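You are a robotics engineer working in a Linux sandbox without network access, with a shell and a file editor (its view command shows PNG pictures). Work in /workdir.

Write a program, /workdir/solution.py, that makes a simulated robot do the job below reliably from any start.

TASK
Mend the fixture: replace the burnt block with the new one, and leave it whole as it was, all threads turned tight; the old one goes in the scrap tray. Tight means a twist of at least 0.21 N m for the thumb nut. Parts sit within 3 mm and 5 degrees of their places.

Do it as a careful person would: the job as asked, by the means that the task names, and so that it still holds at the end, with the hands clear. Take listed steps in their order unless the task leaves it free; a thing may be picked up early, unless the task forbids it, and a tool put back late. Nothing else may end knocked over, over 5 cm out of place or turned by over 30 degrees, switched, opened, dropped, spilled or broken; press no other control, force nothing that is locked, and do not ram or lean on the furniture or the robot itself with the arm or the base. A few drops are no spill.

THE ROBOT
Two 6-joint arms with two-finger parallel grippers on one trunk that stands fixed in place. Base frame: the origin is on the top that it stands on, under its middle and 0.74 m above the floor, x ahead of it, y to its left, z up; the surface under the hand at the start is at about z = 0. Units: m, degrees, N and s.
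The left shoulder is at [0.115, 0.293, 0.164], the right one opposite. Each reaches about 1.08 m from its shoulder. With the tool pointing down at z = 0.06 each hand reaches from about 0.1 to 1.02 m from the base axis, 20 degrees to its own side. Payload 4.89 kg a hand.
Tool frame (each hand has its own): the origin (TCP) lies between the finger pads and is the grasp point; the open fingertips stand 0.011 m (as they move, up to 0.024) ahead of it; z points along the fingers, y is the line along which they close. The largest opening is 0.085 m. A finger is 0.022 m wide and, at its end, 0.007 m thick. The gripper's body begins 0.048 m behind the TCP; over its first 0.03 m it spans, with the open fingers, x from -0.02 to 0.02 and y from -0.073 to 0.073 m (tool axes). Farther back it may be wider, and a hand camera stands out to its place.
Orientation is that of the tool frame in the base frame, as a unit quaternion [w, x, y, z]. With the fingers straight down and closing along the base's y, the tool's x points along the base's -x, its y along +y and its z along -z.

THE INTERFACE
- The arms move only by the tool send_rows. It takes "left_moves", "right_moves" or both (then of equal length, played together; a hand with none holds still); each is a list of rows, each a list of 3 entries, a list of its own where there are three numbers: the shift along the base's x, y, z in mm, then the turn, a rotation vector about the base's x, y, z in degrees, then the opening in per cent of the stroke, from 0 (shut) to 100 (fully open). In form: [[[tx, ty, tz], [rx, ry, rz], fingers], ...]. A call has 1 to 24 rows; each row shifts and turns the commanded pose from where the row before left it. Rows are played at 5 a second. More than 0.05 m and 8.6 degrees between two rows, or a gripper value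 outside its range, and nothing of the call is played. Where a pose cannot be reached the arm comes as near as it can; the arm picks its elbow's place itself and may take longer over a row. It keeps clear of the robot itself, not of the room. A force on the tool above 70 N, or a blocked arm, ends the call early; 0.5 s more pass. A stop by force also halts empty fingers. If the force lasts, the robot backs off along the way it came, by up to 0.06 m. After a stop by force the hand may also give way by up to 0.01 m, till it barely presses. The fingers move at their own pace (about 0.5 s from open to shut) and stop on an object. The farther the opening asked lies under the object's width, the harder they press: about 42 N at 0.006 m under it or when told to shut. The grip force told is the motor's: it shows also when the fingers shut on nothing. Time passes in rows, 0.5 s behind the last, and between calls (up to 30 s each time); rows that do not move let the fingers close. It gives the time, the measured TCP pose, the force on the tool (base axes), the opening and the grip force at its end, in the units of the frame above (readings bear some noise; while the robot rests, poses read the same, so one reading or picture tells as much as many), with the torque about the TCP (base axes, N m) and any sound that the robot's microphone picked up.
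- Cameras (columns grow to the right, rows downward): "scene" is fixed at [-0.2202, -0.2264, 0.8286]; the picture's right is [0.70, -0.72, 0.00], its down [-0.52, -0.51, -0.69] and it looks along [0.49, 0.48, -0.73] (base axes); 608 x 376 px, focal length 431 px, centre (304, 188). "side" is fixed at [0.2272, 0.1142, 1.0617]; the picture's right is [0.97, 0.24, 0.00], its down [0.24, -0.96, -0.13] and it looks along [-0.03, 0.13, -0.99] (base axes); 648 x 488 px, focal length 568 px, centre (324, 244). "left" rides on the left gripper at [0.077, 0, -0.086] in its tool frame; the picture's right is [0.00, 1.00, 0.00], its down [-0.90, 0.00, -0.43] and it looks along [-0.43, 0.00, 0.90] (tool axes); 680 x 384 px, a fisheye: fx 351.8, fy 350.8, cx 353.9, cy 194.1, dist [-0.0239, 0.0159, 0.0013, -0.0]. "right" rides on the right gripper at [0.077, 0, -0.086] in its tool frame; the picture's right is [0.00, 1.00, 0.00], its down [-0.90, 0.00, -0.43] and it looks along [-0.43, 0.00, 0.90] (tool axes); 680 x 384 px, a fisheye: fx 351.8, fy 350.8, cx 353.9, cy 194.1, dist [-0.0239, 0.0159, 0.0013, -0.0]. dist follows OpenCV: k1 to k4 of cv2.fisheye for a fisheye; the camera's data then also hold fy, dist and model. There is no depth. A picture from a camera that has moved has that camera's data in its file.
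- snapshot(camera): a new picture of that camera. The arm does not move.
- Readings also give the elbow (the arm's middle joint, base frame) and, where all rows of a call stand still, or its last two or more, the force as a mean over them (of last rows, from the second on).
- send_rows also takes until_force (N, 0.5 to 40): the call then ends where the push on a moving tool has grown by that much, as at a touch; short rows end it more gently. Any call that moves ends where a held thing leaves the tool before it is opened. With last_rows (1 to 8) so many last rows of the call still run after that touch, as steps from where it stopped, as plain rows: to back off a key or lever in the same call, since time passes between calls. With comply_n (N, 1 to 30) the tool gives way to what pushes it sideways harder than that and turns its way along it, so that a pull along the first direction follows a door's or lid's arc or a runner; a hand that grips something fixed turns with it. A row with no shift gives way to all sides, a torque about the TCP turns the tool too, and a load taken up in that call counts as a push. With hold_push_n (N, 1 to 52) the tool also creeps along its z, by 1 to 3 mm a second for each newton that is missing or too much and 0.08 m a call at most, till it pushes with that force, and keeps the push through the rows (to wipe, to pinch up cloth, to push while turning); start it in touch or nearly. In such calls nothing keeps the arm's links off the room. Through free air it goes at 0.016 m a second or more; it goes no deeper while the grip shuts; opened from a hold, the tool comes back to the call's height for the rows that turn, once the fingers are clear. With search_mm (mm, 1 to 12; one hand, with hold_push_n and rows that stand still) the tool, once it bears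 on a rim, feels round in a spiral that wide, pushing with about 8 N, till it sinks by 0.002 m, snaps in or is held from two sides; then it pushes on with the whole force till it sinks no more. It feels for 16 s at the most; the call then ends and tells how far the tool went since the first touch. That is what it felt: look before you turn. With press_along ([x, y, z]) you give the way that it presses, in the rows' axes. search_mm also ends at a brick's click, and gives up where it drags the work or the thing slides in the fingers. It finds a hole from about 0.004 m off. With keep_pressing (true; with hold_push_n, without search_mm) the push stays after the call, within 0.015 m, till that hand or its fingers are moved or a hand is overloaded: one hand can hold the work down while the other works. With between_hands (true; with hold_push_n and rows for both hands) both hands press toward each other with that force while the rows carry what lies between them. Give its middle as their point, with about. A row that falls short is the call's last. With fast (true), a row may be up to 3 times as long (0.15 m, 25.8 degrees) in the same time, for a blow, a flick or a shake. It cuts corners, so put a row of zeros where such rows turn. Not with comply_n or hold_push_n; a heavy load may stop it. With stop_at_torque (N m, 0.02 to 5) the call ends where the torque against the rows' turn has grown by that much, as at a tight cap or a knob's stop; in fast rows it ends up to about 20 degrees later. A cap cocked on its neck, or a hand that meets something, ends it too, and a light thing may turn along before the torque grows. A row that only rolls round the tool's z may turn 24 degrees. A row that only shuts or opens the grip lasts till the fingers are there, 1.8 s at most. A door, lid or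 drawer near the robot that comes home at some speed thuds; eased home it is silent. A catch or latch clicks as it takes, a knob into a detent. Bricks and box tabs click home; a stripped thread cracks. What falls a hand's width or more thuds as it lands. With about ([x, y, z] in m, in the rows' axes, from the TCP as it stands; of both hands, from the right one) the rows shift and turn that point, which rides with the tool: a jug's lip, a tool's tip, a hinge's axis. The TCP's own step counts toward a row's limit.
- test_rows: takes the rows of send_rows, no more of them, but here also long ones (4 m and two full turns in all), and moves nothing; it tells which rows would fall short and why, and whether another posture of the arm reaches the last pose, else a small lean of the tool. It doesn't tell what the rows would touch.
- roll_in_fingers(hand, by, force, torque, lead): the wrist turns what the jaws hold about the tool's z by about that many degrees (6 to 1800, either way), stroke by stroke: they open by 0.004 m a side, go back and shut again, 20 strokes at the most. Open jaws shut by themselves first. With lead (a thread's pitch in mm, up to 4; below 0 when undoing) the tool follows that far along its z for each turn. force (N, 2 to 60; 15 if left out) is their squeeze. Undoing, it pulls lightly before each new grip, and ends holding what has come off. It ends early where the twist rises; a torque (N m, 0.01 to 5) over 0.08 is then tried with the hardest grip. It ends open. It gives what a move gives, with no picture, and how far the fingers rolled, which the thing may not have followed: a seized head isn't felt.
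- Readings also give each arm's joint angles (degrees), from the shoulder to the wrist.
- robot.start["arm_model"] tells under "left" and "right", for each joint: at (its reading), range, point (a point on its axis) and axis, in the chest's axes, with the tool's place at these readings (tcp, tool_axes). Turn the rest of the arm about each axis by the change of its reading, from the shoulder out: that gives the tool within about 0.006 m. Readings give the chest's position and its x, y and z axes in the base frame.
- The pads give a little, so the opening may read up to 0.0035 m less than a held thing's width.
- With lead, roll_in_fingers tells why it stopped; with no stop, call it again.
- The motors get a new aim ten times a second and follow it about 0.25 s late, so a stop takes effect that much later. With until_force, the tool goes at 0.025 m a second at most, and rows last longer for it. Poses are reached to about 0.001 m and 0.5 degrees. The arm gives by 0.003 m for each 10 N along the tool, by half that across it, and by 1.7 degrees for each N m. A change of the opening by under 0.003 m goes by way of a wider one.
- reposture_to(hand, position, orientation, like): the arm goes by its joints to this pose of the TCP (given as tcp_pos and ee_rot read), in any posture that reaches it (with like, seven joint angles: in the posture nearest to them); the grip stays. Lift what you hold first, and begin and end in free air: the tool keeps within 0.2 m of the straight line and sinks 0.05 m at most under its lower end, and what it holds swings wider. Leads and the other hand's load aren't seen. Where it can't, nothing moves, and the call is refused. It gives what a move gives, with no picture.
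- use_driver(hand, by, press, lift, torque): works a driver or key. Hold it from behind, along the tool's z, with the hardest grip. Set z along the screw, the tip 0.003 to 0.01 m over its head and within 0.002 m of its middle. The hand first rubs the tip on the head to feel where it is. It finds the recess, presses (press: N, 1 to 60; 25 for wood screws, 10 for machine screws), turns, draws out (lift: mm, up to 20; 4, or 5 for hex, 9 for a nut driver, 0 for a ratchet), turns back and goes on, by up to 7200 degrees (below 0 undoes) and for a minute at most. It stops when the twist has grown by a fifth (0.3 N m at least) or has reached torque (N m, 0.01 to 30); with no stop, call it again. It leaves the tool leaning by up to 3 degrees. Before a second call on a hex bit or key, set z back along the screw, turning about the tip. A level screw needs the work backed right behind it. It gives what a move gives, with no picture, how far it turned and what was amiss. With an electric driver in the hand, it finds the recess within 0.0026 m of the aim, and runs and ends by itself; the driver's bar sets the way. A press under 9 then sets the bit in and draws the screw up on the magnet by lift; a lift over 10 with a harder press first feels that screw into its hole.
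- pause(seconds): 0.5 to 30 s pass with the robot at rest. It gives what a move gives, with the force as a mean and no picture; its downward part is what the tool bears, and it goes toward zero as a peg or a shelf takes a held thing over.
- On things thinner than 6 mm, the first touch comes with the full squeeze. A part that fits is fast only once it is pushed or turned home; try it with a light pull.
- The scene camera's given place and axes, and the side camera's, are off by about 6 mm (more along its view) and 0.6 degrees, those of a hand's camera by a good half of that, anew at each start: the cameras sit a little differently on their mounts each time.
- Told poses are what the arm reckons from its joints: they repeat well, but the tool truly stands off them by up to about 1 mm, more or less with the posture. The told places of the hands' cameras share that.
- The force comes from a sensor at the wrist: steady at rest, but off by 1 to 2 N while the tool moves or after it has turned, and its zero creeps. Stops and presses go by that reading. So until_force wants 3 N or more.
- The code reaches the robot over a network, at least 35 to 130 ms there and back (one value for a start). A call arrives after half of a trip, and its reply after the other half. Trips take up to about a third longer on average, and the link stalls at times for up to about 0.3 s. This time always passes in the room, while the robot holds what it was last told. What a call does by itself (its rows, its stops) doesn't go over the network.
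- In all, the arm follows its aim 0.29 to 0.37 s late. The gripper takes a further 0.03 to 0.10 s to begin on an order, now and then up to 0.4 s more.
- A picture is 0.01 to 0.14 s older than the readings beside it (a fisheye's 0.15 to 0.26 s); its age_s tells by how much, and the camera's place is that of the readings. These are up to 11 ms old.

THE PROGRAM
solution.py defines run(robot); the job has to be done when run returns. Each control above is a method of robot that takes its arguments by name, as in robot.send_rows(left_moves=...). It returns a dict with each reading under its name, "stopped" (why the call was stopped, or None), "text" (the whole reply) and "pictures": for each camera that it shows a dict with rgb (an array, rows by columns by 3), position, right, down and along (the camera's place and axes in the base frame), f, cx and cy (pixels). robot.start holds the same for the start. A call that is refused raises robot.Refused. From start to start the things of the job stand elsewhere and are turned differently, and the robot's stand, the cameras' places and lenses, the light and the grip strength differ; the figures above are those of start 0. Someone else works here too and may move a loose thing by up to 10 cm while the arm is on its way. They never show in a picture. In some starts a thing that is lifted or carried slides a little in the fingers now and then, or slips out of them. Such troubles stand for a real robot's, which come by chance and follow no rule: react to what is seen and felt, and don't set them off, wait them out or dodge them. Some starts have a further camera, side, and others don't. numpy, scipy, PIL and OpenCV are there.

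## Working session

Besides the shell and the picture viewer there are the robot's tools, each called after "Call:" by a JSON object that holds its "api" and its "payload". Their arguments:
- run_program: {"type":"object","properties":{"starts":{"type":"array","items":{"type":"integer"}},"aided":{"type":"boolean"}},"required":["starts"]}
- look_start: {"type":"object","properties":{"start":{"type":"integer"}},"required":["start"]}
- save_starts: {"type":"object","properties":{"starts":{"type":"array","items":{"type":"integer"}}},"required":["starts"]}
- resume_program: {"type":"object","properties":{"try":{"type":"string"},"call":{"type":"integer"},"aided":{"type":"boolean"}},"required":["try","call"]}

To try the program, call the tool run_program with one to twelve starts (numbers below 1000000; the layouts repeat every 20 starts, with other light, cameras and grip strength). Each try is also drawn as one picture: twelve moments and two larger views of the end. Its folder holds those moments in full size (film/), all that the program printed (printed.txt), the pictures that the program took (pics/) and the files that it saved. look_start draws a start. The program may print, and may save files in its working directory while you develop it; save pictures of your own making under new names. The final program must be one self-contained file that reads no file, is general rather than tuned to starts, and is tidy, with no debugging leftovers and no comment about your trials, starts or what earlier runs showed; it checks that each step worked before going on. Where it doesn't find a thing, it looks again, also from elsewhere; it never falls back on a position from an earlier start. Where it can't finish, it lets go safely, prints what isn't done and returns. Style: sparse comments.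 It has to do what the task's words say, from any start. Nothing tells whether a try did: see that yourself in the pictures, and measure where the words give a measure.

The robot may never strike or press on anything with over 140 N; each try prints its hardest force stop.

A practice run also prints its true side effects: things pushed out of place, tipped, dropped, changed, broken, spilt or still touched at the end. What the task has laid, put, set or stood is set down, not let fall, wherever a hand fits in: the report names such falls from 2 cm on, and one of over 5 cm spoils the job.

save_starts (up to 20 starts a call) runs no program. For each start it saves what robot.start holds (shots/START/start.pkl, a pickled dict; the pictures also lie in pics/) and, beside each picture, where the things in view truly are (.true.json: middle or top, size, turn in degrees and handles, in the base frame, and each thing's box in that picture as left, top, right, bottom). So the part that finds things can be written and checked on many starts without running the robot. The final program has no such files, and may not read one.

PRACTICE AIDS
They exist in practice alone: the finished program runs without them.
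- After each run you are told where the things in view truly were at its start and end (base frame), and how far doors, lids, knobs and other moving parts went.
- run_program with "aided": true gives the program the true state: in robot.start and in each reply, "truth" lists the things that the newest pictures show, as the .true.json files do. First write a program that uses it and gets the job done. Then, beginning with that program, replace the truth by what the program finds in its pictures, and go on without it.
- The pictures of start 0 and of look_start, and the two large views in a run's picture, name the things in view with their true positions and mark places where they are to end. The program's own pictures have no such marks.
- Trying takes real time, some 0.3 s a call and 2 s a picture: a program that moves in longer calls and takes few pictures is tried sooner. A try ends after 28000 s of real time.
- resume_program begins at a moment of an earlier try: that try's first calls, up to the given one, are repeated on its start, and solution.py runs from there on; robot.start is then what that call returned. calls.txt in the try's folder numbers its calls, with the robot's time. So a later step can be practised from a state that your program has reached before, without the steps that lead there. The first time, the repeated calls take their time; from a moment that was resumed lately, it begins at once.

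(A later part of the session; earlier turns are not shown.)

```bash
cd /workdir && cat src/c_bench.py src/b_arm.py src/z_dev.py
```

```text
# ---------------------------------------------------------------- the bench

class Part:
    """A loose thing. It is gripped across its y, with the TCP grip_z above its foot."""

    def __init__(self, name, shape, colour, seat=None, grip_z=0.0, gap=0.0):
        self.name, self.shape, self.colour, self.seat = name, shape, colour, seat
        self.grip_z, self.gap = grip_z, gap
        self.place = None
        self.untouched = self.upset = self.dropped = False
        self.missed = []

    @property
    def middle(self):
        return carry(self.place, self.shape.middle)

    @property
    def xy(self):
        return self.middle[:2]

    @property
    def z(self):
        return self.place[2, 3]

    @property
    def top(self):
        return carry(self.place, self.shape.bulk)[:, 2].max()

    @property
    def level(self):
        return tilt_of(self.place) < (2 if self.shape.is_plate else 4)

    def span(self, stance):
        """The part's size along the line on which the fingers close in this stance."""
        return np.ptp(carry(self.place, self.shape.hull) @ hand_pose(stance)[:3, 1])


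class Bench:
    """Where things were last seen, and where the mat is bare."""
    CELL = 0.005
    GRID = np.stack(np.meshgrid(np.arange(0, 0.75, CELL), np.arange(-0.6, 0.6, CELL), [0],
                                indexing='ij'), axis=-1)[:, :, 0]

    def __init__(self):
        self.nuts = [Part('thumb nut', NUT, 'brass', flat(x, 0, NUT_Z), 0.027, 0.014)
                     for x in (STUD_X, -STUD_X)]
        self.frame = Part('nest frame', FRAME, 'blue', flat(z=FRAME_Z), 0.0228, 0.018)
        self.guide = Part('guide plate', GUIDE, 'white', flat(z=GUIDE_Z), 0.0228, 0.018)
        self.burnt = Part('burnt block', BLOCK, 'charred', flat(z=BLOCK_Z), 0.0325, 0.014)
        self.new = Part('new block', BLOCK, 'orange', flat(z=BLOCK_Z), 0.0325, 0.014)
        self.tray = Part('scrap tray', TRAY, 'red')
        self.parts = [*self.nuts, self.frame, self.guide, self.burnt, self.new, self.tray]
        self.fixture = self.leaflet = None
        self.bare = np.zeros(self.GRID.shape[:2], bool)

    def solids(self, skip=None):
        solids = [carry(part.place, points) for part in self.parts
                  if part is not skip and part.place is not None
                  for points in (TRAY_SOLIDS if part is self.tray else [part.shape.bulk])]
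        if self.fixture is not None:
            solids += [carry(self.fixture, points) for points in FIXTURE_SOLIDS]
        return solids

    def tops(self, points, margin, skip=None):
        """The height of whatever stands within the margin round each point."""
        tops = np.zeros(len(points))
        for solid in self.solids(skip):
            middle, length, width, yaw = bounding_box(solid)
            x, y, _ = abs(carry(inv(flat(*middle, 0, yaw)), points)).T
            inside = (x < length / 2 + margin) & (y < width / 2 + margin)
            tops = np.maximum(tops, inside * solid[:, 2].max())
        if self.leaflet is not None:
            depth, half, height = LEAFLET[3]
            x, y, _ = carry(inv(self.leaflet), points).T
            slope = np.clip((x + margin + 0.008) / depth, 0, 1) * (height + 0.01)
            tops = np.maximum(tops, slope * (abs(y) < half + margin + 0.015) * (x < 0.22 + margin))
        return tops

    def map_mat(self, view, skip=None):
        cells = view.index(view.project(self.GRID))
        distance = norm(self.GRID[..., :2] - view.camera[:2, 3], axis=2)
        seen = ~view.blind[cells] & (distance < 1.7 * view.camera[2, 3])
        hidden = self.leaflet_mask(view)
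        for solid in self.solids(skip):
            hidden |= view.cover(solid)
        hidden = ndimage.maximum_filter(hidden | view.blind, 31)
        self.bare[seen & ~hidden[cells]] = False
        self.bare |= seen & view.mask('mat')[cells]

    def leaflet_mask(self, view):
        if self.leaflet is None:
            return np.zeros(view.size, bool)
        return view.cover_flat(carry(self.leaflet, LEAFLET))

    def free_spots(self, part, length, width, yaw):
        """Spots on the bare mat with room for this footprint and the open fingers, nearest first."""
        points = self.GRID.reshape(-1, 3)
        clear = (self.tops(points, 0.004, part) == 0).reshape(self.bare.shape)
        free = clear & ndimage.binary_closing(self.bare) & (self.GRID[..., 0] > 0.08)
        offsets = spread(0.12, self.CELL)
        local = carry(flat(yaw=-yaw), np.stack(np.meshgrid(offsets, offsets, [0], indexing='ij'), -1))
        room = (max(length / 2 + 0.02, 0.045), width / 2 + 0.032)
        footprint = (abs(local[:, :, 0, :2]) <= room).all(axis=2)
        spots = self.GRID[ndimage.binary_erosion(free, footprint)][:, :2]
        cost = norm(spots - part.xy, axis=1) + 1.5 * np.maximum(0.22 - spots[:, 0], 0)
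        cost += 2 * np.maximum(self.tops(at_height(spots, 0), 0.09, part) - 0.08, 0)
        chosen = []
        for spot in spots[np.argsort(cost)]:
            if all(norm(spot - other) > 0.035 for other in chosen):
                chosen.append(spot)
            if len(chosen) == 12:
                break
        return chosen

    def find_leaflet(self, views):
        masks, feet = [], []
        for view in views:
            outlines = [outline for outline in patches(view.mask('paper'), 500)
                        if cv2.contourArea(np.float32(view.on_plane(outline, 0))) > 0.025]
            sheet = np.zeros(view.size, bool)
            for outline in outlines:
                ground = view.on_plane(outline, 0)
                nearest = ground[norm(ground, axis=1).argmin()]
                if nearest[0] > 0.2 and abs(nearest[1]) < 0.5 and not sheet.any():
                    sheet = filled([cv2.convexHull(outline)], view.size) & ~view.mask('mat')
                    feet.append(nearest)
            masks.append(sheet)
        if not feet:
            return None
        x, y = np.median(feet, axis=0)
        guesses = [flat(x + 0.02, y + shift) for shift in (-0.2, 0, 0.2)]
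        for stride in (0.06, 0.02):
            place, overlap = overlay(views, masks, lambda view, at: view.cover_flat(carry(at, LEAFLET)),
                                     guesses, stride)
            guesses = [place]
        note('leaflet', place, overlap)  # dev
        return place if overlap > 0.4 else None

    def outlined(self, view, part, z=None):
        """Poses that fit patches of the part's colour, with their overlap, best first."""
        shape, found = part.shape, []
        middle_z = (shape.low + shape.high) / 2
        for outline in patches(view.mask(part.colour) & ~self.leaflet_mask(view))[:12]:
            foot = self.ground_under(view, outline.mean(axis=0), part) if z is None else z
            middle, length, width, yaw = bounding_box(view.on_plane(outline, foot + middle_z))
            fits = 0.35 < length / shape.length < 1.9 and 0.35 < width / shape.width < 2.2
            if fits and 0.02 < middle[0] < 0.75 and abs(middle[1]) < 0.58:
                turns = (0,) if shape is NUT or length > 1.7 * shape.width else (0, 45, 90, 135)
                found.append(overlay([view], [filled([cv2.convexHull(outline)], view.size)],
                                     lambda _, at: view.cover(carry(at, shape.hull)),
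                                     [flat(*middle, foot, yaw + turn) for turn in turns],
                                     shape.width / 4))
        return sorted(found, key=lambda entry: -entry[1])

    def ground_under(self, view, pixel, part):
        """The height at which a part rests if its middle shows at this pixel."""
        if part is self.tray:
            return 0.0
        for z in np.arange(0.078, 0.002, -0.002):
            spot = at_height(view.on_plane([pixel], z + part.shape.high / 2), 0)
            if self.in_tray(spot[0]):
                if z <= TRAY_FLOOR + 0.001:
                    return TRAY_FLOOR
            elif abs(self.tops(spot, 0, part)[0] - z) < 0.0015:
                return self.tops(spot, 0, part)[0]
        return 0.0

    def in_tray(self, point, margin=0.0):
        return (self.tray.place is not None and
                depth_in(TRAY.outline, carry(inv(self.tray.place), point)[:2]) > margin)

    def is_taken(self, middle, part):
        """Whether another small part is known to be at this spot."""
        return any(other is not part and other.place is not None and norm(other.middle - middle) < 0.012
                   for other in (*self.nuts, self.burnt, self.new) if not part.shape.is_plate)

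    def confirm(self, view, part, guess):
        """The part's exact pose near a guess, and how well the picture bears it out."""
        shape, aloft = part.shape, guess[2, 3] > 0.008
        turns = (0,) if shape is NUT else spread(3, 1.5)
        if shape is BLOCK:
            turns = np.r_[spread(9, 3), spread(9, 3) + 180]
        rises = np.arange(-0.002, 0.011, 0.002) if aloft else (0,)
        shifts = list(product(spread(0.005, 0.001), spread(0.005, 0.001), rises))
        edges = shape.edges
        if shape is BLOCK and norm((guess - self.fixture)[:2, 3]) < 0.01:
            edges = edges[edges[:, 0, 2] > RIM_Z - BLOCK_Z]
        place = sweep(view, edges, [guess @ flat(yaw=turn) for turn in turns], shifts)
        spin = 0 if shape is NUT else 3
        play = (0.002, 0.002, 0.002, 1, 1, spin) if aloft else (0.002, 0.002, 0.0001, 0, 0, spin)
        place, support = refine(view, edges, place, play)
        return place, min(support + 0.15, self.colour_share(view, part, place))

    @staticmethod
    def colour_share(view, part, place):
        spots = view.index(view.project(carry(place, part.shape.face)))
        return view.mask(part.colour)[spots].sum() / max((~view.blind[spots]).sum(), 0.3 * len(spots[0]))

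    def recognise(self, view, part, best_score=0.62):
        """The part's pose in a close view, or None."""
        def guesses():
            yield part.place
            if part.seat is not None and norm((self.fixture @ part.seat)[:2, 3] - part.xy) < 0.06:
                yield self.fixture @ part.seat
            for z in (None, 0.0):
                yield from (place for place, overlap in self.outlined(view, part, z) if overlap > 0.5)

        if part.untouched and self.colour_share(view, part, self.fixture @ part.seat) > 0.8:
            return self.fixture @ part.seat
        best = None
        for guess in guesses():
            place, score = self.confirm(view, part, guess)
            note(f'  try {part.name}', guess, place, score)  # dev
            if score > best_score and not self.is_taken(carry(place, part.shape.middle), part):
                best, best_score = place, score
            if best_score > 0.85:
                break
        if best is not None and part is not self.new:
            turn = yaw_of(part.place) - yaw_of(best)
            best = best @ flat(yaw=turn if part.shape is NUT else turn - wrap(turn, 180))
        return best

    def triangulate(self, views, part):
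        """The pose of a part that may lie any way up, from views all round it, or None."""
        shape, found = part.shape, []
        masks = [filled(patches(view.mask(part.colour)), view.size) for view in views]
        unprinted = [mask & ~self.leaflet_mask(view) for view, mask in zip(views, masks)]
        middles = [middle for middle in likely_middles(views, unprinted, shape, part.xy)
                   if not self.is_taken(middle, part)]
        for middle in middles[:3]:
            place, support = fit_freely(views, shape, fit_silhouettes(views, masks, shape, middle))
            covers = [view.cover(carry(place, shape.hull)) & ~view.blind for view in views]
            share = np.sum(np.logical_and(covers, masks)) / max(np.sum(covers), 1)
            note('  lump', np.round(middle * 1000), place, support, share)  # dev
            if support > 0.5 and share > 0.55 and carry(place, shape.hull)[:, 2].min() > -0.004:
                if shape.is_plate and place[2, 2] < 0:
                    place = place @ pose(2 * shape.middle, (180, 0, 0))
                found.append((support + share, place))
        return max(found, key=lambda entry: entry[0], default=(0, None))[1]

    def off_seat(self, part):
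        """The part's distance from its seat: sideways, in height and in degrees."""
        error = inv(self.fixture @ part.seat) @ part.place
        turn = 0 if part.shape is NUT else wrap(yaw_of(error), 360 if part is self.new else 180)
        return norm(error[:2, 3]), abs(error[2, 3]), max(abs(turn), tilt_of(error))

    def seated(self, part):
        return all(np.less(self.off_seat(part), (0.0025, 0.0025, 4)))

    def on_stud(self, nut):
        return nut.level and self.off_seat(nut)[0] < 0.003 and nut.z > NUT_Z - 0.004


# ---------------------------------------------------------------- arms

class Setback(Exception):
    """A step went wrong and may be tried again."""


class OutOfReach(Setback):
    """The working hand has no clear way to where it is needed."""


class Unfinished(Exception):
    """The job cannot go on."""


def hand_pose(stance):
    """A stance is x, y, z, an unwrapped yaw, and the lean about the hand's own x and y."""
    return flat(*stance[:4]) @ pose(turn=(stance[4], stance[5], 0))


def stance_of(matrix, near):
    yaw = near + wrap(yaw_of(matrix) - near)
    lean = Rotation.from_matrix((flat(yaw=-yaw) @ matrix)[:3, :3]).as_rotvec(degrees=True)
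    return np.r_[matrix[:3, 3], yaw, lean[:2]]


def upright(x, y, z, yaw):
    return np.array([x, y, z, yaw, 0.0, 0.0])


def at_z(stance, z):
    return np.r_[stance[:2], z, stance[3:]]


def raised(stance, by):
    return at_z(stance, stance[2] + by)


class Arm:
    STROKE = 0.085

    def __init__(self, robot, side):
        self.robot, self.side = robot, side
        self.sign = 1 if side == 'left' else -1
        self.reading = robot.start
        self.opening = self.STROKE
        self.trim = np.zeros(9)
        self.fixture = None
        self.pivot = np.array(robot.start['arm_model'][side]['point'][0][:2])
        # Rows move the commanded pose, which is never told: aim estimates it, doubt is its variance.
        self.aim, self.doubt = self.stance, np.ones(6)

    def read(self, name):
        return self.reading[f'{self.side}_{name}']

    @property
    def hand(self):
        w, x, y, z = self.read('ee_rot')
        matrix = pose(self.read('tcp_pos'))
        matrix[:3, :3] = Rotation.from_quat([x, y, z, w]).as_matrix() * (-1, 1, -1)
        return matrix

    @property
    def middle_yaw(self):
        """The yaw at which the wrist is in the middle of its range."""
        return -self.sign * self.read('joint angles')[0]

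    @property
    def stance(self):
        return stance_of(self.hand, self.middle_yaw + self.sign * self.read('joint angles')[6])

    @property
    def width(self):
        return self.read('width')

    def rest(self, count=1):
        return [[[0, 0, 0], [0, 0, 0], float(100 * self.opening / self.STROKE)]] * count

    def rows(self, path, step, turn):
        rows = []
        for here, there in zip([self.aim, *path], path):
            change = there - here
            only_rolls = norm(np.delete(change, 3)) < 1e-9
            limit = turn if only_rolls or step > 0.05 else min(turn, 8.4)
            count = int(np.ceil(max(norm(change[:3]) / step,
                                    (abs(change[3]) + norm(change[4:])) / limit)))
            poses = [hand_pose(here + change * i / max(count, 1)) for i in range(count + 1)]
            for a, b in zip(poses, poses[1:]):
                spin = Rotation.from_matrix((b @ inv(a))[:3, :3]).as_rotvec(degrees=True)
                rows.append([((b - a)[:3, 3] * 1000).tolist(), spin.tolist(), self.rest()[0][2]])
            if norm(change[:3]) > 0.004:
                rows += self.rest()
        return rows or self.rest()

    def play(self, rows, **options):
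        """Plays any number of rows; gives the reason if they were stopped."""
        for first in range(0, len(rows), 24):
            moves = {f'{self.side}_moves': rows[first:first + 24]}
            self.reading = self.robot.send_rows(**moves, **options)
            if self.reading['stopped']:
                return self.reading['stopped']
        return None

    def rebase(self, axes=slice(None)):
        self.aim[axes], self.doubt[axes] = self.stance[axes], 20

    def follow(self, path, step=0.04, turn=23.9, **options):
        stopped = self.play(self.rows(path, step, turn), **options)
        self.aim = np.array(path[-1], float)
        if stopped:
            self.rebase()
        return stopped

    def move(self, *path, step=0.04):
        """Moves through free air."""
        stopped = self.follow(path, step)
        error = self.stance - self.aim
        if stopped or norm(error[:3]) > 0.008 or norm(error[3:]) > 5:
            self.rebase()
            raise Setback(stopped or 'the arm fell short')
        gain = self.doubt / (self.doubt + 1)
        self.aim += gain * error
        self.doubt = gain + 0.03

    def feel(self, goal, force, step=0.004):
        """Goes straight up or down to a stance; tells whether a touch stopped it."""
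        touched = self.play(self.rows([at_z(goal, self.aim[2]), goal], step, 8), until_force=force)
        self.aim = np.array(goal, float)
        if touched:
            self.rebase(slice(None) if 'left the tool' in touched else 2)
        return bool(touched)

    def roll(self, by, turn=23.9, **options):
        """Rolls the wrist; gives how far it got and whether it was stopped."""
        before = self.stance[3]
        stopped = self.follow([self.aim + upright(0, 0, 0, by)], turn=turn, **options)
        return abs(self.stance[3] - before), bool(stopped)

    def twist(self, by=0.0):
        """Rolls a little, comes to rest and gives the torque about the vertical."""
        goal = self.aim + upright(0, 0, 0, by)
        self.play(self.rows([goal], 0.04, 8) + self.rest(2))
        self.aim = goal
        return self.read('ft_torque')[2]

    def search(self, width_mm):
        self.play(self.rest(5), hold_push_n=8, search_mm=width_mm)
        self.rebase()

    def fingers(self, opening, rows=1):
        self.opening = opening
        if self.play(self.rest(rows)):
            self.rebase()

    def test(self, *path):
        """Whether the whole path is in reach, and whether at least its end is."""
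        rows = self.rows(path, 1.0, 120)
        try:
            text = self.robot.test_rows(**{f'{self.side}_moves': rows})['text']
        except self.robot.Refused:
            return False, True
        if 'every row is in reach' in text:
            return True, True
        short = re.findall(r'\d+', text.split('(')[0])
        return False, str(len(rows)) not in short and 'no clear posture' not in text

    def reaches(self, *path):
        return self.test(*path)[0]

    def wrist(self, stance):
        """Points round the wrist's three joints, which swing low when the hand leans."""
        hand = hand_pose(stance)
        last = carry(hand, (0, 0, 0.242))
        x, y = last[:2] - self.pivot
        pan = np.arctan2(y, x) + self.sign * np.arcsin(0.134 / max(np.hypot(x, y), 0.134))
        across = np.array([-np.sin(pan), np.cos(pan), 0])
        back = np.cross(hand[:3, 2], across)
        middle = last + 0.1 * back / norm(back)
        ball = np.r_[at_height(circle(0.055, count=6), -0.02), [(0, 0, -0.06)]]
        return np.r_[last + ball, middle + ball, middle + 0.127 * self.sign * across + ball]

    def look(self):
        picture = self.robot.snapshot(camera=self.side)['pictures'][self.side]
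        return View(picture, self.hand, self.width, self.trim)


def hand_body(width):
    """Points on the underside of the fingers, the gripper and its camera."""
    tip, inner = -finger_reach(width), width / 2
    tiers = [(0.011, (inner, inner + 0.007), tip), (0.011, (inner + 0.014,), tip + 0.012),
             (0.02, (inner + 0.01, inner + 0.03), tip + 0.038), (0.02, (0.05, 0.075), 0.033),
             (0.02, (0, 0.025), 0.048)]
    points = [(x * half, side * y, z) for half, ys, z in tiers
              for x, side, y in product((-1, 0, 1), (-1, 1), ys)]
    camera = product(np.linspace(-0.105, -0.045, 4), np.linspace(-0.04, 0.04, 5), (0.06,))
    return np.r_[points, list(camera), at_height(circle(0.045), 0.076), at_height(circle(0.045), 0.15)]


def gripping_body(width, gap):
    """The hand's points both before and after it closes on this width."""
    return np.r_[hand_body(width), hand_body(width + gap)]


# ================= dev logging
import pickle, traceback
_L = {'f': None, 't': 0.0, 'n': 0, 'calls': 0}
def _f(a):
    if isinstance(a, np.ndarray) and a.shape == (4, 4):
        return f"[{a[0,3]*1000:.1f} {a[1,3]*1000:.1f} {a[2,3]*1000:.1f} y{yaw_of(a):.1f} t{tilt_of(a):.1f}]"
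    if isinstance(a, (float, np.floating)): return f'{a:.2f}'
    return ' '.join(str(a).split())
def note(*a):
    if _L['f']:
        _L['f'].write(f"{_L['t']:.0f} " + ' '.join(map(_f, a)) + '\n'); _L['f'].flush()
class _Spy:
    def __init__(s, r): s.r = r; s.start = r.start; s.Refused = r.Refused
    def __getattr__(s, name):
        fn = getattr(s.r, name)
        def call(**kw):
            try: r = fn(**kw)
            except s.r.Refused as e:
                note('REFUSED', name, e); raise
            _L['calls'] += 1; _L['t'] = r.get('time', _L['t'])
            if name == 'snapshot': _L['pic'] = r['pictures'][kw['camera']]; _L['truth'] = r.get('truth')
            elif name == 'test_rows':
                if 'every row is in reach' not in r['text']: note('   . noreach', r['text'][:200])
            else:
                k = ('left' if 'left_moves' in kw else 'right') + '_'
                extra = [t for t in r['text'].split('\n') if not t.startswith(('left', 'right', 'chest', 'time', 'stopped'))]
                note('   . c%d' % _L['calls'], k[0], {a: b for a, b in kw.items() if 'moves' not in a} or '', np.round(np.array(r[k + 'tcp_pos']) * 1000, 1), 'j', r[k + 'joint angles'][0], r[k + 'joint angles'][6], 'F', r[k + 'force'], 'Tz', r[k + 'ft_torque'][2], 'w', round(r[k + 'width'] * 1000, 1), 'g', r[k + 'gripper_force'], r['stopped'] or '')
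                if extra: note('EXTRA', extra)
            return r
        return call
_look = Arm.look
def _spy_look(s):
    v = _look(s); _L['n'] += 1
    pic = dict(_L['pic']); pic['rgb'] = cv2.imencode('.png', np.asarray(pic['rgb']))[1]
    j = _L['job']
    pickle.dump(dict(pic=pic, hand=s.hand, w=s.width, trim=s.trim, truth=_L['truth'], places=[p.place for p in j.bench.parts], seats=[p.seat for p in j.bench.parts], fixture=j.bench.fixture, leaflet=j.bench.leaflet, grip=j.grip, held=j.bench.parts.index(j.held) if j.held else None), open(f"v{_L['n']:03d}.pkl", 'wb'))
    note('   . view', _L['n'])
    return v
Arm.look = _spy_look
_init = Job.__init__
def _spy_init(s, robot): _init(s, robot); _L['job'] = s
Job.__init__ = _spy_init
_run = run
def run(robot):
    _L['f'] = open('log.txt', 'w')
    np.set_printoptions(suppress=True)
    try: _run(_Spy(robot))
    except Exception:
        _L['f'].write(traceback.format_exc()); print(traceback.format_exc()[-600:])
    note('END')
```

```bash
cd /workdir && cat src/a_vision.py
```

```text
"""Mends the fixture: takes it apart, swaps the burnt block for the new one and builds it up again.

Poses are 4 x 4 matrices in the base frame. A part's origin is the middle of its foot. A hand's
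frame is its tool frame turned z up: the fingers close along y and the camera sits on the -x side.
"""
import re
from contextlib import suppress
from functools import partial
from itertools import islice, product

import cv2
import numpy as np
from numpy.linalg import inv, norm
from scipy import ndimage
from scipy.optimize import least_squares, minimize
from scipy.spatial.transform import Rotation


# ---------------------------------------------------------------- geometry

def pose(shift=(0, 0, 0), turn=(0, 0, 0)):
    matrix = np.eye(4)
    matrix[:3, :3] = Rotation.from_rotvec(turn, degrees=True).as_matrix()
    matrix[:3, 3] = shift
    return matrix


def flat(x=0.0, y=0.0, z=0.0, yaw=0.0):
    return pose((x, y, z), (0, 0, yaw))


def nudged(matrix, shift=(0, 0, 0), turn=(0, 0, 0)):
    """The pose shifted and turned about its own origin, in the base's axes."""
    return pose(matrix[:3, 3] + shift, turn) @ pose(-matrix[:3, 3]) @ matrix


def carry(matrix, points):
    return np.asarray(points) @ matrix[:3, :3].T + matrix[:3, 3]


def yaw_of(matrix):
    return np.degrees(np.arctan2(matrix[1, 0] - matrix[0, 1], matrix[0, 0] + matrix[1, 1]))


def tilt_of(matrix):
    return np.degrees(np.arccos(np.clip(matrix[2, 2], -1, 1)))


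def wrap(angle, period=360):
    return (angle + period / 2) % period - period / 2


def spread(half, step):
    count = int(round(half / step))
    return np.arange(-count, count + 1) * step


def rectangle(length, width):
    return np.array([[1, 1], [-1, 1], [-1, -1], [1, -1]]) * [length / 2, width / 2]


def circle(radius, x=0.0, count=12):
    angles = np.linspace(0, 2 * np.pi, count, endpoint=False)
    return np.c_[x + radius * np.cos(angles), radius * np.sin(angles)]


def walk(polygon, step):
    """Evenly spaced points along a closed polygon, with their directions."""
    points, directions = [], []
    for a, b in zip(polygon, np.roll(polygon, -1, axis=0)):
        count = max(1, int(norm(b - a) / step))
        points += [a + (b - a) * (i + 0.5) / count for i in range(count)]
        directions += [(b - a) / norm(b - a)] * count
    return np.array(points), np.array(directions)


def at_height(points, z):
    return np.c_[points, np.full(len(points), z)]


def box(length, width, height, x=0.0, y=0.0):
    corners = rectangle(length, width) + (x, y)
    return np.r_[at_height(corners, 0), at_height(corners, height)]


def depth_in(polygon, point):
    return cv2.pointPolygonTest(np.float32(polygon * 1000), np.multiply(point, 1000.0), True) / 1000


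class Shape:
    """A prism with holes. An edge sample holds its place, its direction and two face normals."""

    def __init__(self, outline, low, high, window=None, bores=(), hub=None, height=None, rounding=0.0):
        self.outline, self.low, self.high = outline, low, high
        self.height = height or high
        self.length, self.width = np.ptp(outline, axis=0)
        self.is_plate = window is not None
        holes = [*bores] if window is None else [window[::-1], *bores]
        samples = []
        for polygon in (outline, *holes):
            inset = rounding if polygon is outline else 0.0
            for point, (dx, dy) in zip(*walk(polygon, 0.002)):
                for z, up in ((high, 1), (low * (polygon is outline), -1)):
                    side = (0, 0, up) if any(polygon is bore for bore in bores) else (dy, -dx, 0)
                    place = np.array([*point, z]) - inset * np.array([dy, -dx, up])
                    samples.append([place, (dx, dy, 0), (0, 0, up), side])
        if hub is not None:
            samples += [[(*point, 0), (*way, 0), (0, 0, -1), (0, 0, -1)]
                        for point, way in zip(*walk(hub, 0.002))]
        self.edges = np.array(samples)
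        rim = np.r_[outline, walk(outline, 0.01)[0]]
        foot = at_height(outline if hub is None else hub, 0)
        self.hull = np.r_[at_height(rim, low), at_height(rim, high), foot]
        self.bulk = np.r_[at_height(rim, low), at_height(rim, self.height), at_height(rim / 2, 0)]
        self.middle = np.array([0, 0, (low + high) / 2])
        grid = product(spread(self.length / 2, 0.004), spread(self.width / 2, 0.004))
        self.face = at_height([point for point in grid if depth_in(outline, point) > 0.002 and
                               all(depth_in(hole, point) < -0.002 for hole in holes)], high)

    def edges_at(self, x, z):
        edges = self.edges.copy()
        edges[:, 0] += (x, 0, z)
        return edges


STUD_X, STUD_TOP, PITCH, THREAD = 0.058, 0.072, 0.00125, 0.007
BLOCK_Z, GUIDE_Z, FRAME_Z, NUT_Z, RIM_Z, TRAY_FLOOR = 0.022, 0.04, 0.05, 0.06, 0.028, 0.004
BORES = [circle(0.0046, STUD_X), circle(0.0046, -STUD_X)]
NUT = Shape(circle(0.0148, count=48), 0.006, 0.016, bores=[circle(0.0043)], hub=circle(0.008, count=24))
FRAME = Shape(rectangle(0.14, 0.05), 0, 0.01, rectangle(0.049, 0.035), BORES, rounding=0.0003)
GUIDE = Shape(rectangle(0.14, 0.05), 0, 0.01, rectangle(0.036, 0.024), BORES, rounding=0.0002)
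BLOCK = Shape(np.array([[22, 15], [-22, 15], [-22, -15], [15, -15], [22, -8]]) / 1000,
              0, 0.018, height=0.024, rounding=0.00015)
TRAY = Shape(rectangle(0.11, 0.1), 0, 0.025)
TRAY_SOLIDS = [box(0.11, 0.1, TRAY_FLOOR), *(box(0.006, 0.1, 0.025, x) for x in (-0.052, 0.052)),
               *(box(0.11, 0.006, 0.025, 0, y) for y in (-0.047, 0.047))]
BASE = rectangle(0.17, 0.08)
FIXTURE_SOLIDS = [box(0.17, 0.08, BLOCK_Z), box(0.055, 0.041, RIM_Z),
                  *(box(0.016, 0.016, GUIDE_Z, x) for x in (STUD_X, -STUD_X)),
                  *(box(0.008, 0.008, STUD_TOP, x) for x in (STUD_X, -STUD_X))]
LEAFLET = np.array([[0, 0.21, 0], [0, -0.21, 0], [0.135, -0.21, 0.265], [0.135, 0.21, 0.265]])
WHOLE_FIXTURE = np.r_[FRAME.edges_at(0, FRAME_Z)[abs(FRAME.edges[:, 0, 0]) < 0.04],
                      NUT.edges_at(STUD_X, NUT_Z), NUT.edges_at(-STUD_X, NUT_Z)]
POCKET_MARK = (0.0205, -0.0135, 0.026)


def finger_reach(width):
    """How far the fingertips stand below the TCP at this opening."""
    return np.interp(width, (0, 0.03, 0.05, 0.068, 0.085), (0.0243, 0.0239, 0.0212, 0.017, 0.0113))


# ---------------------------------------------------------------- vision

# Tests on log(R/G), log(B/G) and log(G), each relative to the mat.
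COLOURS = {
    'mat': lambda r, b, g: (abs(r) < 0.1) & (abs(b) < 0.09) & (g > -1.0),
    'blue': lambda r, b, g: (b > 0.25) & (b - r > 0.35),
    'brass': lambda r, b, g: (b < -0.09) & (r > 0.08) & (r < 0.5),
    'orange': lambda r, b, g: (b < -0.12) & (r > 0.38),
    'white': lambda r, b, g: (r > 0.12) & (r < 0.36) & (b > 0.035) & (b < 0.22) & (g > -0.3),
    'paper': lambda r, b, g: (r > 0.12) & (r < 0.36) & (b > -0.06) & (b < 0.18) & (g > -0.45),
    'red': lambda r, b, g: (r > 0.6) & (b > -0.08),
    'charred': lambda r, b, g: (r > 0.17) & (r < 0.62) & (g < -0.55),
}


class View:
    """One picture of a hand camera; trim corrects the camera's told place, axes and lens."""

    def __init__(self, picture, hand, width, trim):
        self.told = np.eye(4)
        self.told[:3] = np.array([picture[k] for k in ('right', 'down', 'along', 'position')]).T
        self.lens = np.array([picture[k] for k in ('f', 'fy', 'cx', 'cy')])
        self.dist = np.array(picture['dist'], float)
        self.hand = hand
        self.adjust(trim)
        rgb = np.asarray(picture['rgb'], np.float32)
        self.size = rgb.shape[:2]
        self.sharp = cv2.GaussianBlur(rgb, (0, 0), 0.7)
        logs = np.log(cv2.GaussianBlur(rgb, (0, 0), 1.0) + 6)
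        red, green, blue = np.moveaxis(logs, 2, 0)
        mat = (green > red + 0.08) & (green > blue - 0.02) & (green > np.log(50))
        logs = logs - np.median(logs[mat] if mat.any() else logs.reshape(-1, 3), axis=0)
        red, green, blue = np.moveaxis(logs, 2, 0)
        self.tints = np.array([red - green, blue - green, green])
        soft = np.log(cv2.GaussianBlur(rgb, (0, 0), 1.5) + 20)
        self.slopes = np.stack(np.gradient(soft, axis=(1, 0)), axis=-1)
        self.blind = self.finger_mask(width)

    def adjust(self, trim):
        self.camera = self.told @ pose(trim[:3], trim[3:6])
        self.focal = self.lens[:2] * (1 + trim[6])
        self.centre = self.lens[2:] + trim[7:9]

    def radius(self, angle):
        return angle * np.polyval([*self.dist[::-1], 1], angle ** 2)

    def pixels(self, local):
        across = np.hypot(local[..., 0], local[..., 1]) + 1e-12
        scale = self.radius(np.minimum(np.arctan2(across, local[..., 2]), 1.6)) / across
        return local[..., :2] * scale[..., None] * self.focal + self.centre

    def project(self, points):
        return self.pixels(carry(inv(self.camera), points))

    def on_plane(self, pixels, z):
        plane = (np.asarray(pixels, float) - self.centre) / self.focal
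        radii = norm(plane, axis=1) + 1e-12
        table = np.linspace(0, 1.6, 400)
        angles = np.interp(radii, self.radius(table), table)
        rays = np.c_[plane * (np.sin(angles) / radii)[:, None], np.cos(angles)]
        rays = rays @ self.camera[:3, :3].T
        lengths = (z - self.camera[2, 3]) / np.minimum(rays[:, 2], -0.05)
        return (self.camera[:3, 3] + rays * lengths[:, None])[:, :2]

    def index(self, pixels):
        columns, rows = np.moveaxis(np.rint(pixels).astype(int), -1, 0)
        return rows.clip(0, self.size[0] - 1), columns.clip(0, self.size[1] - 1)

    def cover(self, points):
        """Mask of the convex body with these points."""
        mask = np.zeros(self.size, np.uint8)
        cv2.fillConvexPoly(mask, cv2.convexHull(np.rint(self.project(points)).astype(np.int32)), 1)
        return mask > 0

    def cover_flat(self, corners):
        """Mask of a large flat polygon, whose sides the lens bends."""
        steps = np.linspace(0, 1, 8, endpoint=False)[:, None]
        rim = np.concatenate([a + steps * (b - a) for a, b in zip(corners, np.roll(corners, -1, 0))])
        mask = np.zeros(self.size, np.uint8)
        cv2.fillPoly(mask, [np.rint(self.project(rim) * 8).astype(np.int32)], 1, shift=3)
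        return mask > 0

    def finger_mask(self, width):
        mask = np.ones(self.size, bool)
        mask[3:-3, 3:-3] = False
        tip, inner = -finger_reach(width), width / 2
        for side in (1, -1):
            pad = product((-0.012, 0.012), (side * (inner - 0.001), side * (inner + 0.011)),
                          (tip - 0.001, tip + 0.05))
            link = product((-0.02, 0.02), (side * (inner + 0.006), side * (inner + 0.032)),
                           (tip + 0.039, tip + 0.07))
            knuckle = product((-0.02, 0.02), (side * (inner + 0.01), side * 0.078),
                              (tip + 0.056, tip + 0.1))
            for corners in (pad, link, knuckle):
                mask |= self.cover(carry(self.hand, list(corners)))
        return mask

    def mask(self, colour):
        return COLOURS[colour](*self.tints) & ~self.blind

    def tint_at(self, points):
        rows, columns = self.index(self.project(points))
        return self.tints[:, rows, columns]

    def facing(self, edges, place):
        """The edge samples that face the camera: model points, pixels and pixel normals."""
        local = inv(self.camera) @ place
        points, directions = edges[:, 0], edges[:, 1]
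        sight = inv(local)[:3, 3] - points
        facing = np.einsum('nkj,nj->nk', edges[:, 2:], sight / norm(sight, axis=1)[:, None])
        seen = facing.max(axis=1) > 0.2
        points, directions = points[seen], directions[seen]
        pixels = self.pixels(carry(local, points))
        along = self.pixels(carry(local, points + 1e-4 * directions)) - pixels
        along /= norm(along, axis=1)[:, None] + 1e-12
        return points, pixels, along[:, ::-1] * (1, -1)

    def nearest_edges(self, pixels, normals, reach):
        """Offsets along the normals to the clearest edge within reach, and its contrast."""
        steps = spread(reach + 1, 0.5)
        spots = (pixels[:, None] + steps[:, None] * normals[:, None]).astype(np.float32)
        profile = cv2.remap(self.sharp, spots[..., 0], spots[..., 1], cv2.INTER_CUBIC)
        slope, steps = norm(profile[:, 2:] - profile[:, :-2], axis=2), steps[2:-2]
        before, here, after = slope[:, :-2], slope[:, 1:-1], slope[:, 2:]
        peaks = np.where((here >= before) & (here > after), here, 0)
        best = np.arange(len(pixels)), np.argmax(peaks * np.exp(-(steps / reach) ** 2), axis=1)
        bend = np.minimum(before[best] - 2 * here[best] + after[best], -1e-6)
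        between = np.clip(0.25 * (before[best] - after[best]) / bend, -0.25, 0.25)
        return steps[best[1]] + between, peaks[best]


def patches(mask, least=40):
    """Outlines of the connected patches in a mask, largest first."""
    closed = cv2.morphologyEx(mask.astype(np.uint8), cv2.MORPH_CLOSE, np.ones((5, 5), np.uint8))
    opened = cv2.morphologyEx(closed, cv2.MORPH_OPEN, np.ones((3, 3), np.uint8))
    outlines = cv2.findContours(opened, cv2.RETR_EXTERNAL, cv2.CHAIN_APPROX_NONE)[0]
    outlines = sorted(outlines, key=cv2.contourArea, reverse=True)
    return [outline[:, 0] for outline in outlines if cv2.contourArea(outline) >= least]


def filled(outlines, size):
    return cv2.drawContours(np.zeros(size, np.uint8), outlines, -1, 1, cv2.FILLED) > 0


def bounding_box(points):
    """Middle, length, width and yaw of the smallest rectangle round these points."""
    middle, (length, width), yaw = cv2.minAreaRect((points[:, :2] * 1000).astype(np.float32))
    if length < width:
        length, width, yaw = width, length, yaw + 90
    return np.array(middle) / 1000, length / 1000, width / 1000, yaw


def overlay(views, masks, render, guesses, stride):
    """Slides and turns a silhouette until it covers the masks; gives its pose and the overlap."""
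    gains = [np.where(view.blind, 0, np.where(mask, 1, -1)) for view, mask in zip(views, masks)]
    results = []
    for guess in guesses:
        def moved(change):
            return nudged(guess, (change[0] * stride, change[1] * stride, 0), (0, 0, change[2] * 12))

        def cost(change):
            place = moved(change)
            return -sum(gain[render(view, place)].sum() for view, gain in zip(views, gains))

        simplex = np.r_[np.zeros((1, 3)), np.eye(3)]
        best = minimize(cost, simplex[0], method='Nelder-Mead', options={
            'initial_simplex': simplex, 'xatol': 0.03, 'fatol': np.inf, 'maxfev': 160})
        results.append((best.fun, moved(best.x)))
    place = min(results, key=lambda result: result[0])[1]
    shapes = [render(view, place) & ~view.blind for view in views]
    both = sum((shape & mask).sum() for shape, mask in zip(shapes, masks))
    either = sum((shape | mask & ~view.blind).sum() for shape, mask, view in zip(shapes, masks, views))
    return place, both / max(either, 1)


def sweep(view, edges, places, shifts):
    """The one of these places, moved by one of these shifts, whose edges match the picture best."""
    best = (-1.0, places[0])
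    moves = np.asarray(shifts) @ view.camera[:3, :3]
    for place in places:
        points, _, normals = view.facing(edges, place)
        stride = 1 + len(points) // 140
        points, normals = points[::stride], normals[::stride]
        spots = view.index(view.pixels(carry(inv(view.camera) @ place, points) + moves[:, None]))
        slopes = view.slopes[spots]
        across = norm(np.einsum('snck,nk->snc', slopes, normals), axis=2)
        along = norm(np.einsum('snck,nk->snc', slopes, normals[:, ::-1] * (1, -1)), axis=2)
        match = np.maximum(across - 1.5 * along, 0)
        scores = np.where(view.blind[spots], 0.25, match / (match + 0.04)).mean(axis=1)
        if scores.max() > best[0]:
            best = (scores.max(), pose(shifts[int(scores.argmax())]) @ place)
    return best[1]


def fit_edges(views, edges, model, numbers):
    """Fits the numbers, scaled to a unit prior; model(numbers, view) is the shape's pose there.

    Gives the numbers and the share of the shape's edges that the pictures bear out.
    """
    support = 0.0
    for reach in (4, 2.5, 1.5, 1.5):
        matches, total = [], 0
        for view in views:
            points, pixels, normals = view.facing(edges, model(numbers, view))
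            offsets, contrast = view.nearest_edges(pixels, normals, reach)
            open_to_view = ~view.blind[view.index(pixels)]
            keep = open_to_view & (contrast > 2.5)
            total += max(open_to_view.sum(), 0.4 * len(points))
            aims = pixels + offsets[:, None] * normals
            weights = np.minimum(contrast / 12, 1)
            matches.append((view, points[keep], aims[keep], normals[keep], weights[keep]))

        def gaps(values):
            return np.concatenate([
                ((view.project(carry(model(values, view), points)) - aims) * normals).sum(axis=1)
                for view, points, aims, normals, _ in matches])

        def residuals(values):
            errors = gaps(values)
            softened = errors / np.sqrt(1 + (errors / (0.5 * reach)) ** 2)
            return np.r_[softened * np.concatenate([match[4] for match in matches]), values]

        numbers = least_squares(residuals, numbers, max_nfev=12).x
        support = (abs(gaps(numbers)) < 0.8).sum() / total
    return numbers, support


def refine(view, edges, place, play):
    """Edge fit about a place; play is the prior spread along its axes (m) and about them (degrees)."""
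    def model(numbers, _):
        change = numbers * play
        return place @ pose(change[:3], change[3:])

    numbers, support = fit_edges([view], edges, model, np.zeros(6))
    return model(numbers, view), support


def likely_middles(views, masks, shape, near):
    """The spots round a point where the masks of all the views meet in a lump of the shape's size."""
    step = 0.004
    axes = near[0] + spread(0.14, step), near[1] + spread(0.14, step), np.arange(-0.008, 0.11, step)
    grid = np.stack(np.meshgrid(*axes, indexing='ij'), axis=-1)
    votes = np.mean([np.where(view.blind, 0.5, mask)[view.index(view.project(grid))]
                     for view, mask in zip(views, masks)], axis=0) ** 3
    size = np.array([shape.length / 3, shape.length / 3, 0.004]) / step
    lumps = ndimage.gaussian_filter(votes, size) - ndimage.gaussian_filter(votes, size * (2, 2, 1))
    peaks = (lumps == ndimage.maximum_filter(lumps, 7)) & (lumps > max(0.4 * lumps.max(), 0.03))
    return grid[peaks][np.argsort(-lumps[peaks])]


def fit_silhouettes(views, masks, shape, middle):
    """Poses near this middle, however turned, whose silhouettes follow the masks' rims; best first."""
    points = shape.hull - shape.middle
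    ball = middle + Rotation.random(200, 0).apply((0, 0, norm(points, axis=1).max() + 0.008))
    gaps, rims = [], []
    for view, mask in zip(views, masks):
        outside = ~(mask | view.blind)
        gaps.append(ndimage.distance_transform_edt(outside))
        rim = np.argwhere(mask & ndimage.binary_dilation(outside) & view.cover(ball))[:, ::-1]
        rims.append(np.random.default_rng(0).permutation(rim)[:100])

    def misfits(place):
        errors = []
        for view, gap, rim in zip(views, gaps, rims):
            pixels = view.project(carry(place, points))
            corners = pixels[cv2.convexHull(np.float32(pixels), returnPoints=False)[:, 0]]
            normals = (np.roll(corners, -1, axis=0) - corners)[:, ::-1] * (1, -1)
            normals /= norm(normals, axis=1)[:, None] + 1e-12
            errors.append((rim @ normals.T - (corners * normals).sum(axis=1)).max(axis=1))
            errors.append(ndimage.map_coordinates(gap, pixels.T[::-1], order=1, mode='nearest'))
        return np.concatenate(errors)

    def fitted(guess):
        def placed(numbers):
            return nudged(guess, numbers[:3] * 0.003, numbers[3:] * 6)

        def softened(numbers):
            errors = misfits(placed(numbers))
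            return np.sign(errors) * np.sqrt(np.log1p((errors / 3) ** 2))

        fit = least_squares(softened, np.zeros(6), bounds=(-8, 8), max_nfev=20)
        return fit.cost, placed(fit.x) @ pose(-shape.middle)

    guesses = [pose(middle, turn) for turn in Rotation.random(600, 0).as_rotvec(degrees=True)]
    guesses.sort(key=lambda guess: np.log1p(abs(misfits(guess)) / 3).sum())
    fits = sorted(map(fitted, guesses[:8] + guesses[8:120:14]), key=lambda fit: fit[0])
    note('    fits', [(round(c), round(tilt_of(p))) for c, p in fits])  # dev
    return [place for _, place in fits]


def on_nearest_face(place, shape):
    """The pose tipped about the shape's middle until one of its axes is plumb."""
    axis = place[:3, abs(place[2, :3]).argmax()]
    tip = Rotation.align_vectors([(0, 0, np.sign(axis[2]))], [axis])[0].as_rotvec(degrees=True)
    return nudged(place @ pose(shape.middle), turn=tip) @ pose(-shape.middle)


def fit_freely(views, shape, guesses):
    """Edge fit in all six freedoms, from the best guess and its half turns; gives pose and support."""
    def fitted(guess, turn=(0, 0, 0)):
        def model(numbers, _):
            change = numbers * (0.002, 0.002, 0.002, 5, 5, 5)
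            return guess @ pose(shape.middle, turn) @ pose(change[:3], change[3:]) @ pose(-shape.middle)

        numbers, support = fit_edges(views, shape.edges, model, np.zeros(6))
        place = model(numbers, None)
        count = sum(len(view.facing(shape.edges, place)[0]) for view in views)
        note('    variant', place, count * (support - 0.5), support)  # dev
        return count * (support - 0.5), place, support

    axes, unlike = slice(2 if shape is NUT else 0, 3), []
    for guess in (option for guess in guesses for option in (guess, on_nearest_face(guess, shape))):
        if all(abs(np.diag(inv(other) @ guess)[axes]).min() < 0.99 for other in unlike):
            unlike.append(guess)
    rough = max(map(fitted, unlike[:8]), key=lambda fit: fit[2])[1]
    return max((fitted(rough, turn) for turn in 180 * np.eye(4, 3)), key=lambda fit: fit[0])[1:]


def calibrate(views, guess):
    """The camera's trim and the fixture's pose that best explain these views of the whole fixture."""
    priors = np.array([0.002, 0.002, 0.005, 0.15, 0.15, 0.2, 0.005, 0.7, 0.7, 0.01, 0.01, 5])
    marks = at_height(FRAME.outline * 0.6, NUT_Z + 0.006)
    shifts = list(product(spread(0.0135, 0.0015), spread(0.0135, 0.0015), spread(0.012, 0.004)))
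    sighted = []
    for view in views:
        place = sweep(view, WHOLE_FIXTURE, [guess @ flat(yaw=a) for a in spread(3, 1.5)], shifts)
        place, _ = refine(view, WHOLE_FIXTURE, place, (0.003, 0.003, 0.004, 0.5, 0.5, 2))
        sighted.append(view.project(carry(place, marks)))

    def model(numbers, view):
        values = numbers * priors
        view.adjust(values[:9])
        return guess @ flat(values[9], values[10], 0, values[11])

    def residuals(numbers):
        places = [model(numbers, view) for view in views]
        pixels = [view.project(carry(place, marks)) for view, place in zip(views, places)]
        return np.r_[np.ravel(np.subtract(pixels, sighted)), numbers]

    rough = least_squares(residuals, np.zeros(12), loss='soft_l1', f_scale=2).x
    numbers, support = fit_edges(views, WHOLE_FIXTURE, model, rough)
    return (numbers * priors)[:9], model(numbers, views[0]), support


def redder_end(view, place, mark):
    """By how much a mark's spot is redder than the spot half a turn round."""
    spot = at_height(np.r_[circle(0.0007, count=6), circle(0.0016)], 0) + mark
    scores = [np.sort(view.tint_at(carry(place @ flat(yaw=yaw), spot))[0])[-6:].mean()
              for yaw in (0, 180)]
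    return scores[0] - scores[1]
```

```bash
cd /workdir && cat tw.py ed.py lg.sh; ls runs | tail -30
```

```text
import pickle,glob,sys,time
exec(''.join(open(f).read() for f in sorted(glob.glob('/workdir/src/[a-d]_*.py'))))
np.set_printoptions(precision=2,suppress=True,linewidth=170)
def fmt(a):
    if isinstance(a,np.ndarray) and a.shape==(4,4): return f"[{a[0,3]*1000:.1f} {a[1,3]*1000:.1f} {a[2,3]*1000:.1f} y{yaw_of(a):.1f} t{tilt_of(a):.1f}]"
    return f'{a:.2f}' if isinstance(a,(float,np.floating)) else str(a)
VERB=[0]
def note(*a):
    if VERB[0]: print(*map(fmt,a))
def load(run,n):
    s=pickle.load(open(f'runs/{run}/v{n:03d}.pkl','rb')); s['pic']['rgb']=cv2.imdecode(s['pic']['rgb'],1)
    v=View(s['pic'],s['hand'],s['w'],s['trim']); v.rgb=s['pic']['rgb']; v.truth=s['truth']; v.s=s
    b=v.bench=Bench(); b.fixture=s['fixture']; b.leaflet=s['leaflet']
    for p,x,y in zip(b.parts,s['places'],s['seats']): p.place=x; p.seat=y
    return v
def true(v,name,i=0):
    t=[t for t in v.truth if t['name']==name][i]; return flat(*t['centre'][:2],t['foot_top_z'][0],t['yaw'])
def draw(v,items=(),sc=2,crop=None,tag='',mask=None):
    im=v.rgb[...,::-1].copy()
    im[v.blind^ndimage.binary_erosion(v.blind)]=(255,0,255)
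    if mask is not None: im[mask^ndimage.binary_dilation(mask)]=(0,255,255)
    im=cv2.resize(im,None,fx=sc,fy=sc,interpolation=cv2.INTER_CUBIC if sc>=1 else cv2.INTER_AREA); allp=[]
    for shape,place in items:
        _,px,n=v.facing(shape,place); off,c=v.nearest_edges(px,n,1.5); allp.append(px)
        for p,o,k in zip(px,off,c): cv2.circle(im,tuple(np.rint(((p+0.5)*sc-0.5)*8).astype(int)),6,(0,255,0) if abs(o)<0.8 and k>2.5 else (0,0,255),-1,cv2.LINE_AA,3)
    if crop:
        c=(np.concatenate(allp).mean(0)*sc); im=cv2.getRectSubPix(im,crop,tuple(map(float,c.round())))
    im=np.ascontiguousarray(im[::-1,::-1]); cv2.putText(im,tag,(4,16),0,0.5,(0,255,255),1); return im
def mont(ims,cols,name='v/m.png'):
    while len(ims)%cols: ims.append(ims[0]*0)
    cv2.imwrite(name,np.vstack([np.hstack(ims[i:i+cols]) for i in range(0,len(ims),cols)]))
def views_before(run,pat):
    import re
    n=0;out=[]
    for l in open(f'runs/{run}/log.txt'):
        m=re.search(r'\. view (\d+)',l)
        if m: n=int(m[1])
        elif re.search(pat,l): out.append(n)
    return out
def drops():
    import os,re
    out=[]
    for run in sorted(os.listdir('runs')):
        if run[:3] in ('011','012'):
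            for l in open(f'runs/{run}/log.txt'):
                m=re.match(r'\d+ DROP (\d) (\d+) (\d) (.*)',l)
                if m: out.append((run,int(m[1]),int(m[2]),int(m[3]),eval(m[4])))
    return out
def crop(v,point,size=110,sc=2,items=(),mask=None,tag=''):
    im=draw(v,items,sc=sc,mask=mask); H,W=im.shape[:2]; c=(v.project(np.array(point))+0.5)*sc
    im=cv2.getRectSubPix(im,(int(size*sc),int(size*sc)),(float(W-c[0]),float(H-c[1]))); cv2.putText(im,tag,(2,12),0,0.4,(0,255,255),1); return im
def sub(f,a,b):
    f={'a':'src/a_vision.py','b':'src/b_arm.py','c':'src/c_bench.py','d':'src/d_job.py','z':'src/z_dev.py'}.get(f,f)
    s=open(f).read(); assert s.count(a)==1,(f,s.count(a),a); open(f,'w').write(s.replace(a,b))
def cut(f,start,end,new):
    f={'a':'src/a_vision.py','b':'src/b_arm.py','c':'src/c_bench.py','d':'src/d_job.py'}.get(f,f)
    s=open(f).read(); assert s.count(start)==1,(start,s.count(start)); i=s.index(start); j=s.index(end,i)
    open(f,'w').write(s[:i]+new+s[j:])
#!/bin/bash
# lg.sh run t0 t1 [all]
awk -v a=$2 -v b=$3 '$1>=a && $1<=b' /workdir/runs/$1/log.txt | { if [ -z "$4" ]; then grep -v '^[0-9]* \. [cn]'; else cat; fi; } | sed "s/hand would fall short//; s/no clear posture reaches the last pose from here/NOPOST/; s/; the commanded pose.*//; s/stopped in row//; s/until_force/uf/; s/the arm would//" | cut -c1-${5:-170}
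006_start19
006_start2
006_start5
006_start7
006_start8
007_start0
007_start1
007_start2
007_start3
008_start10
008_start11
008_start13
008_start4
009_start4
009_start7
010_start0
010_start1
010_start11
010_start15
010_start16
010_start2
010_start7
010_start8
011_start6
012_start17
012_start18
012_start22
012_start23
012_start36
012_start9
```

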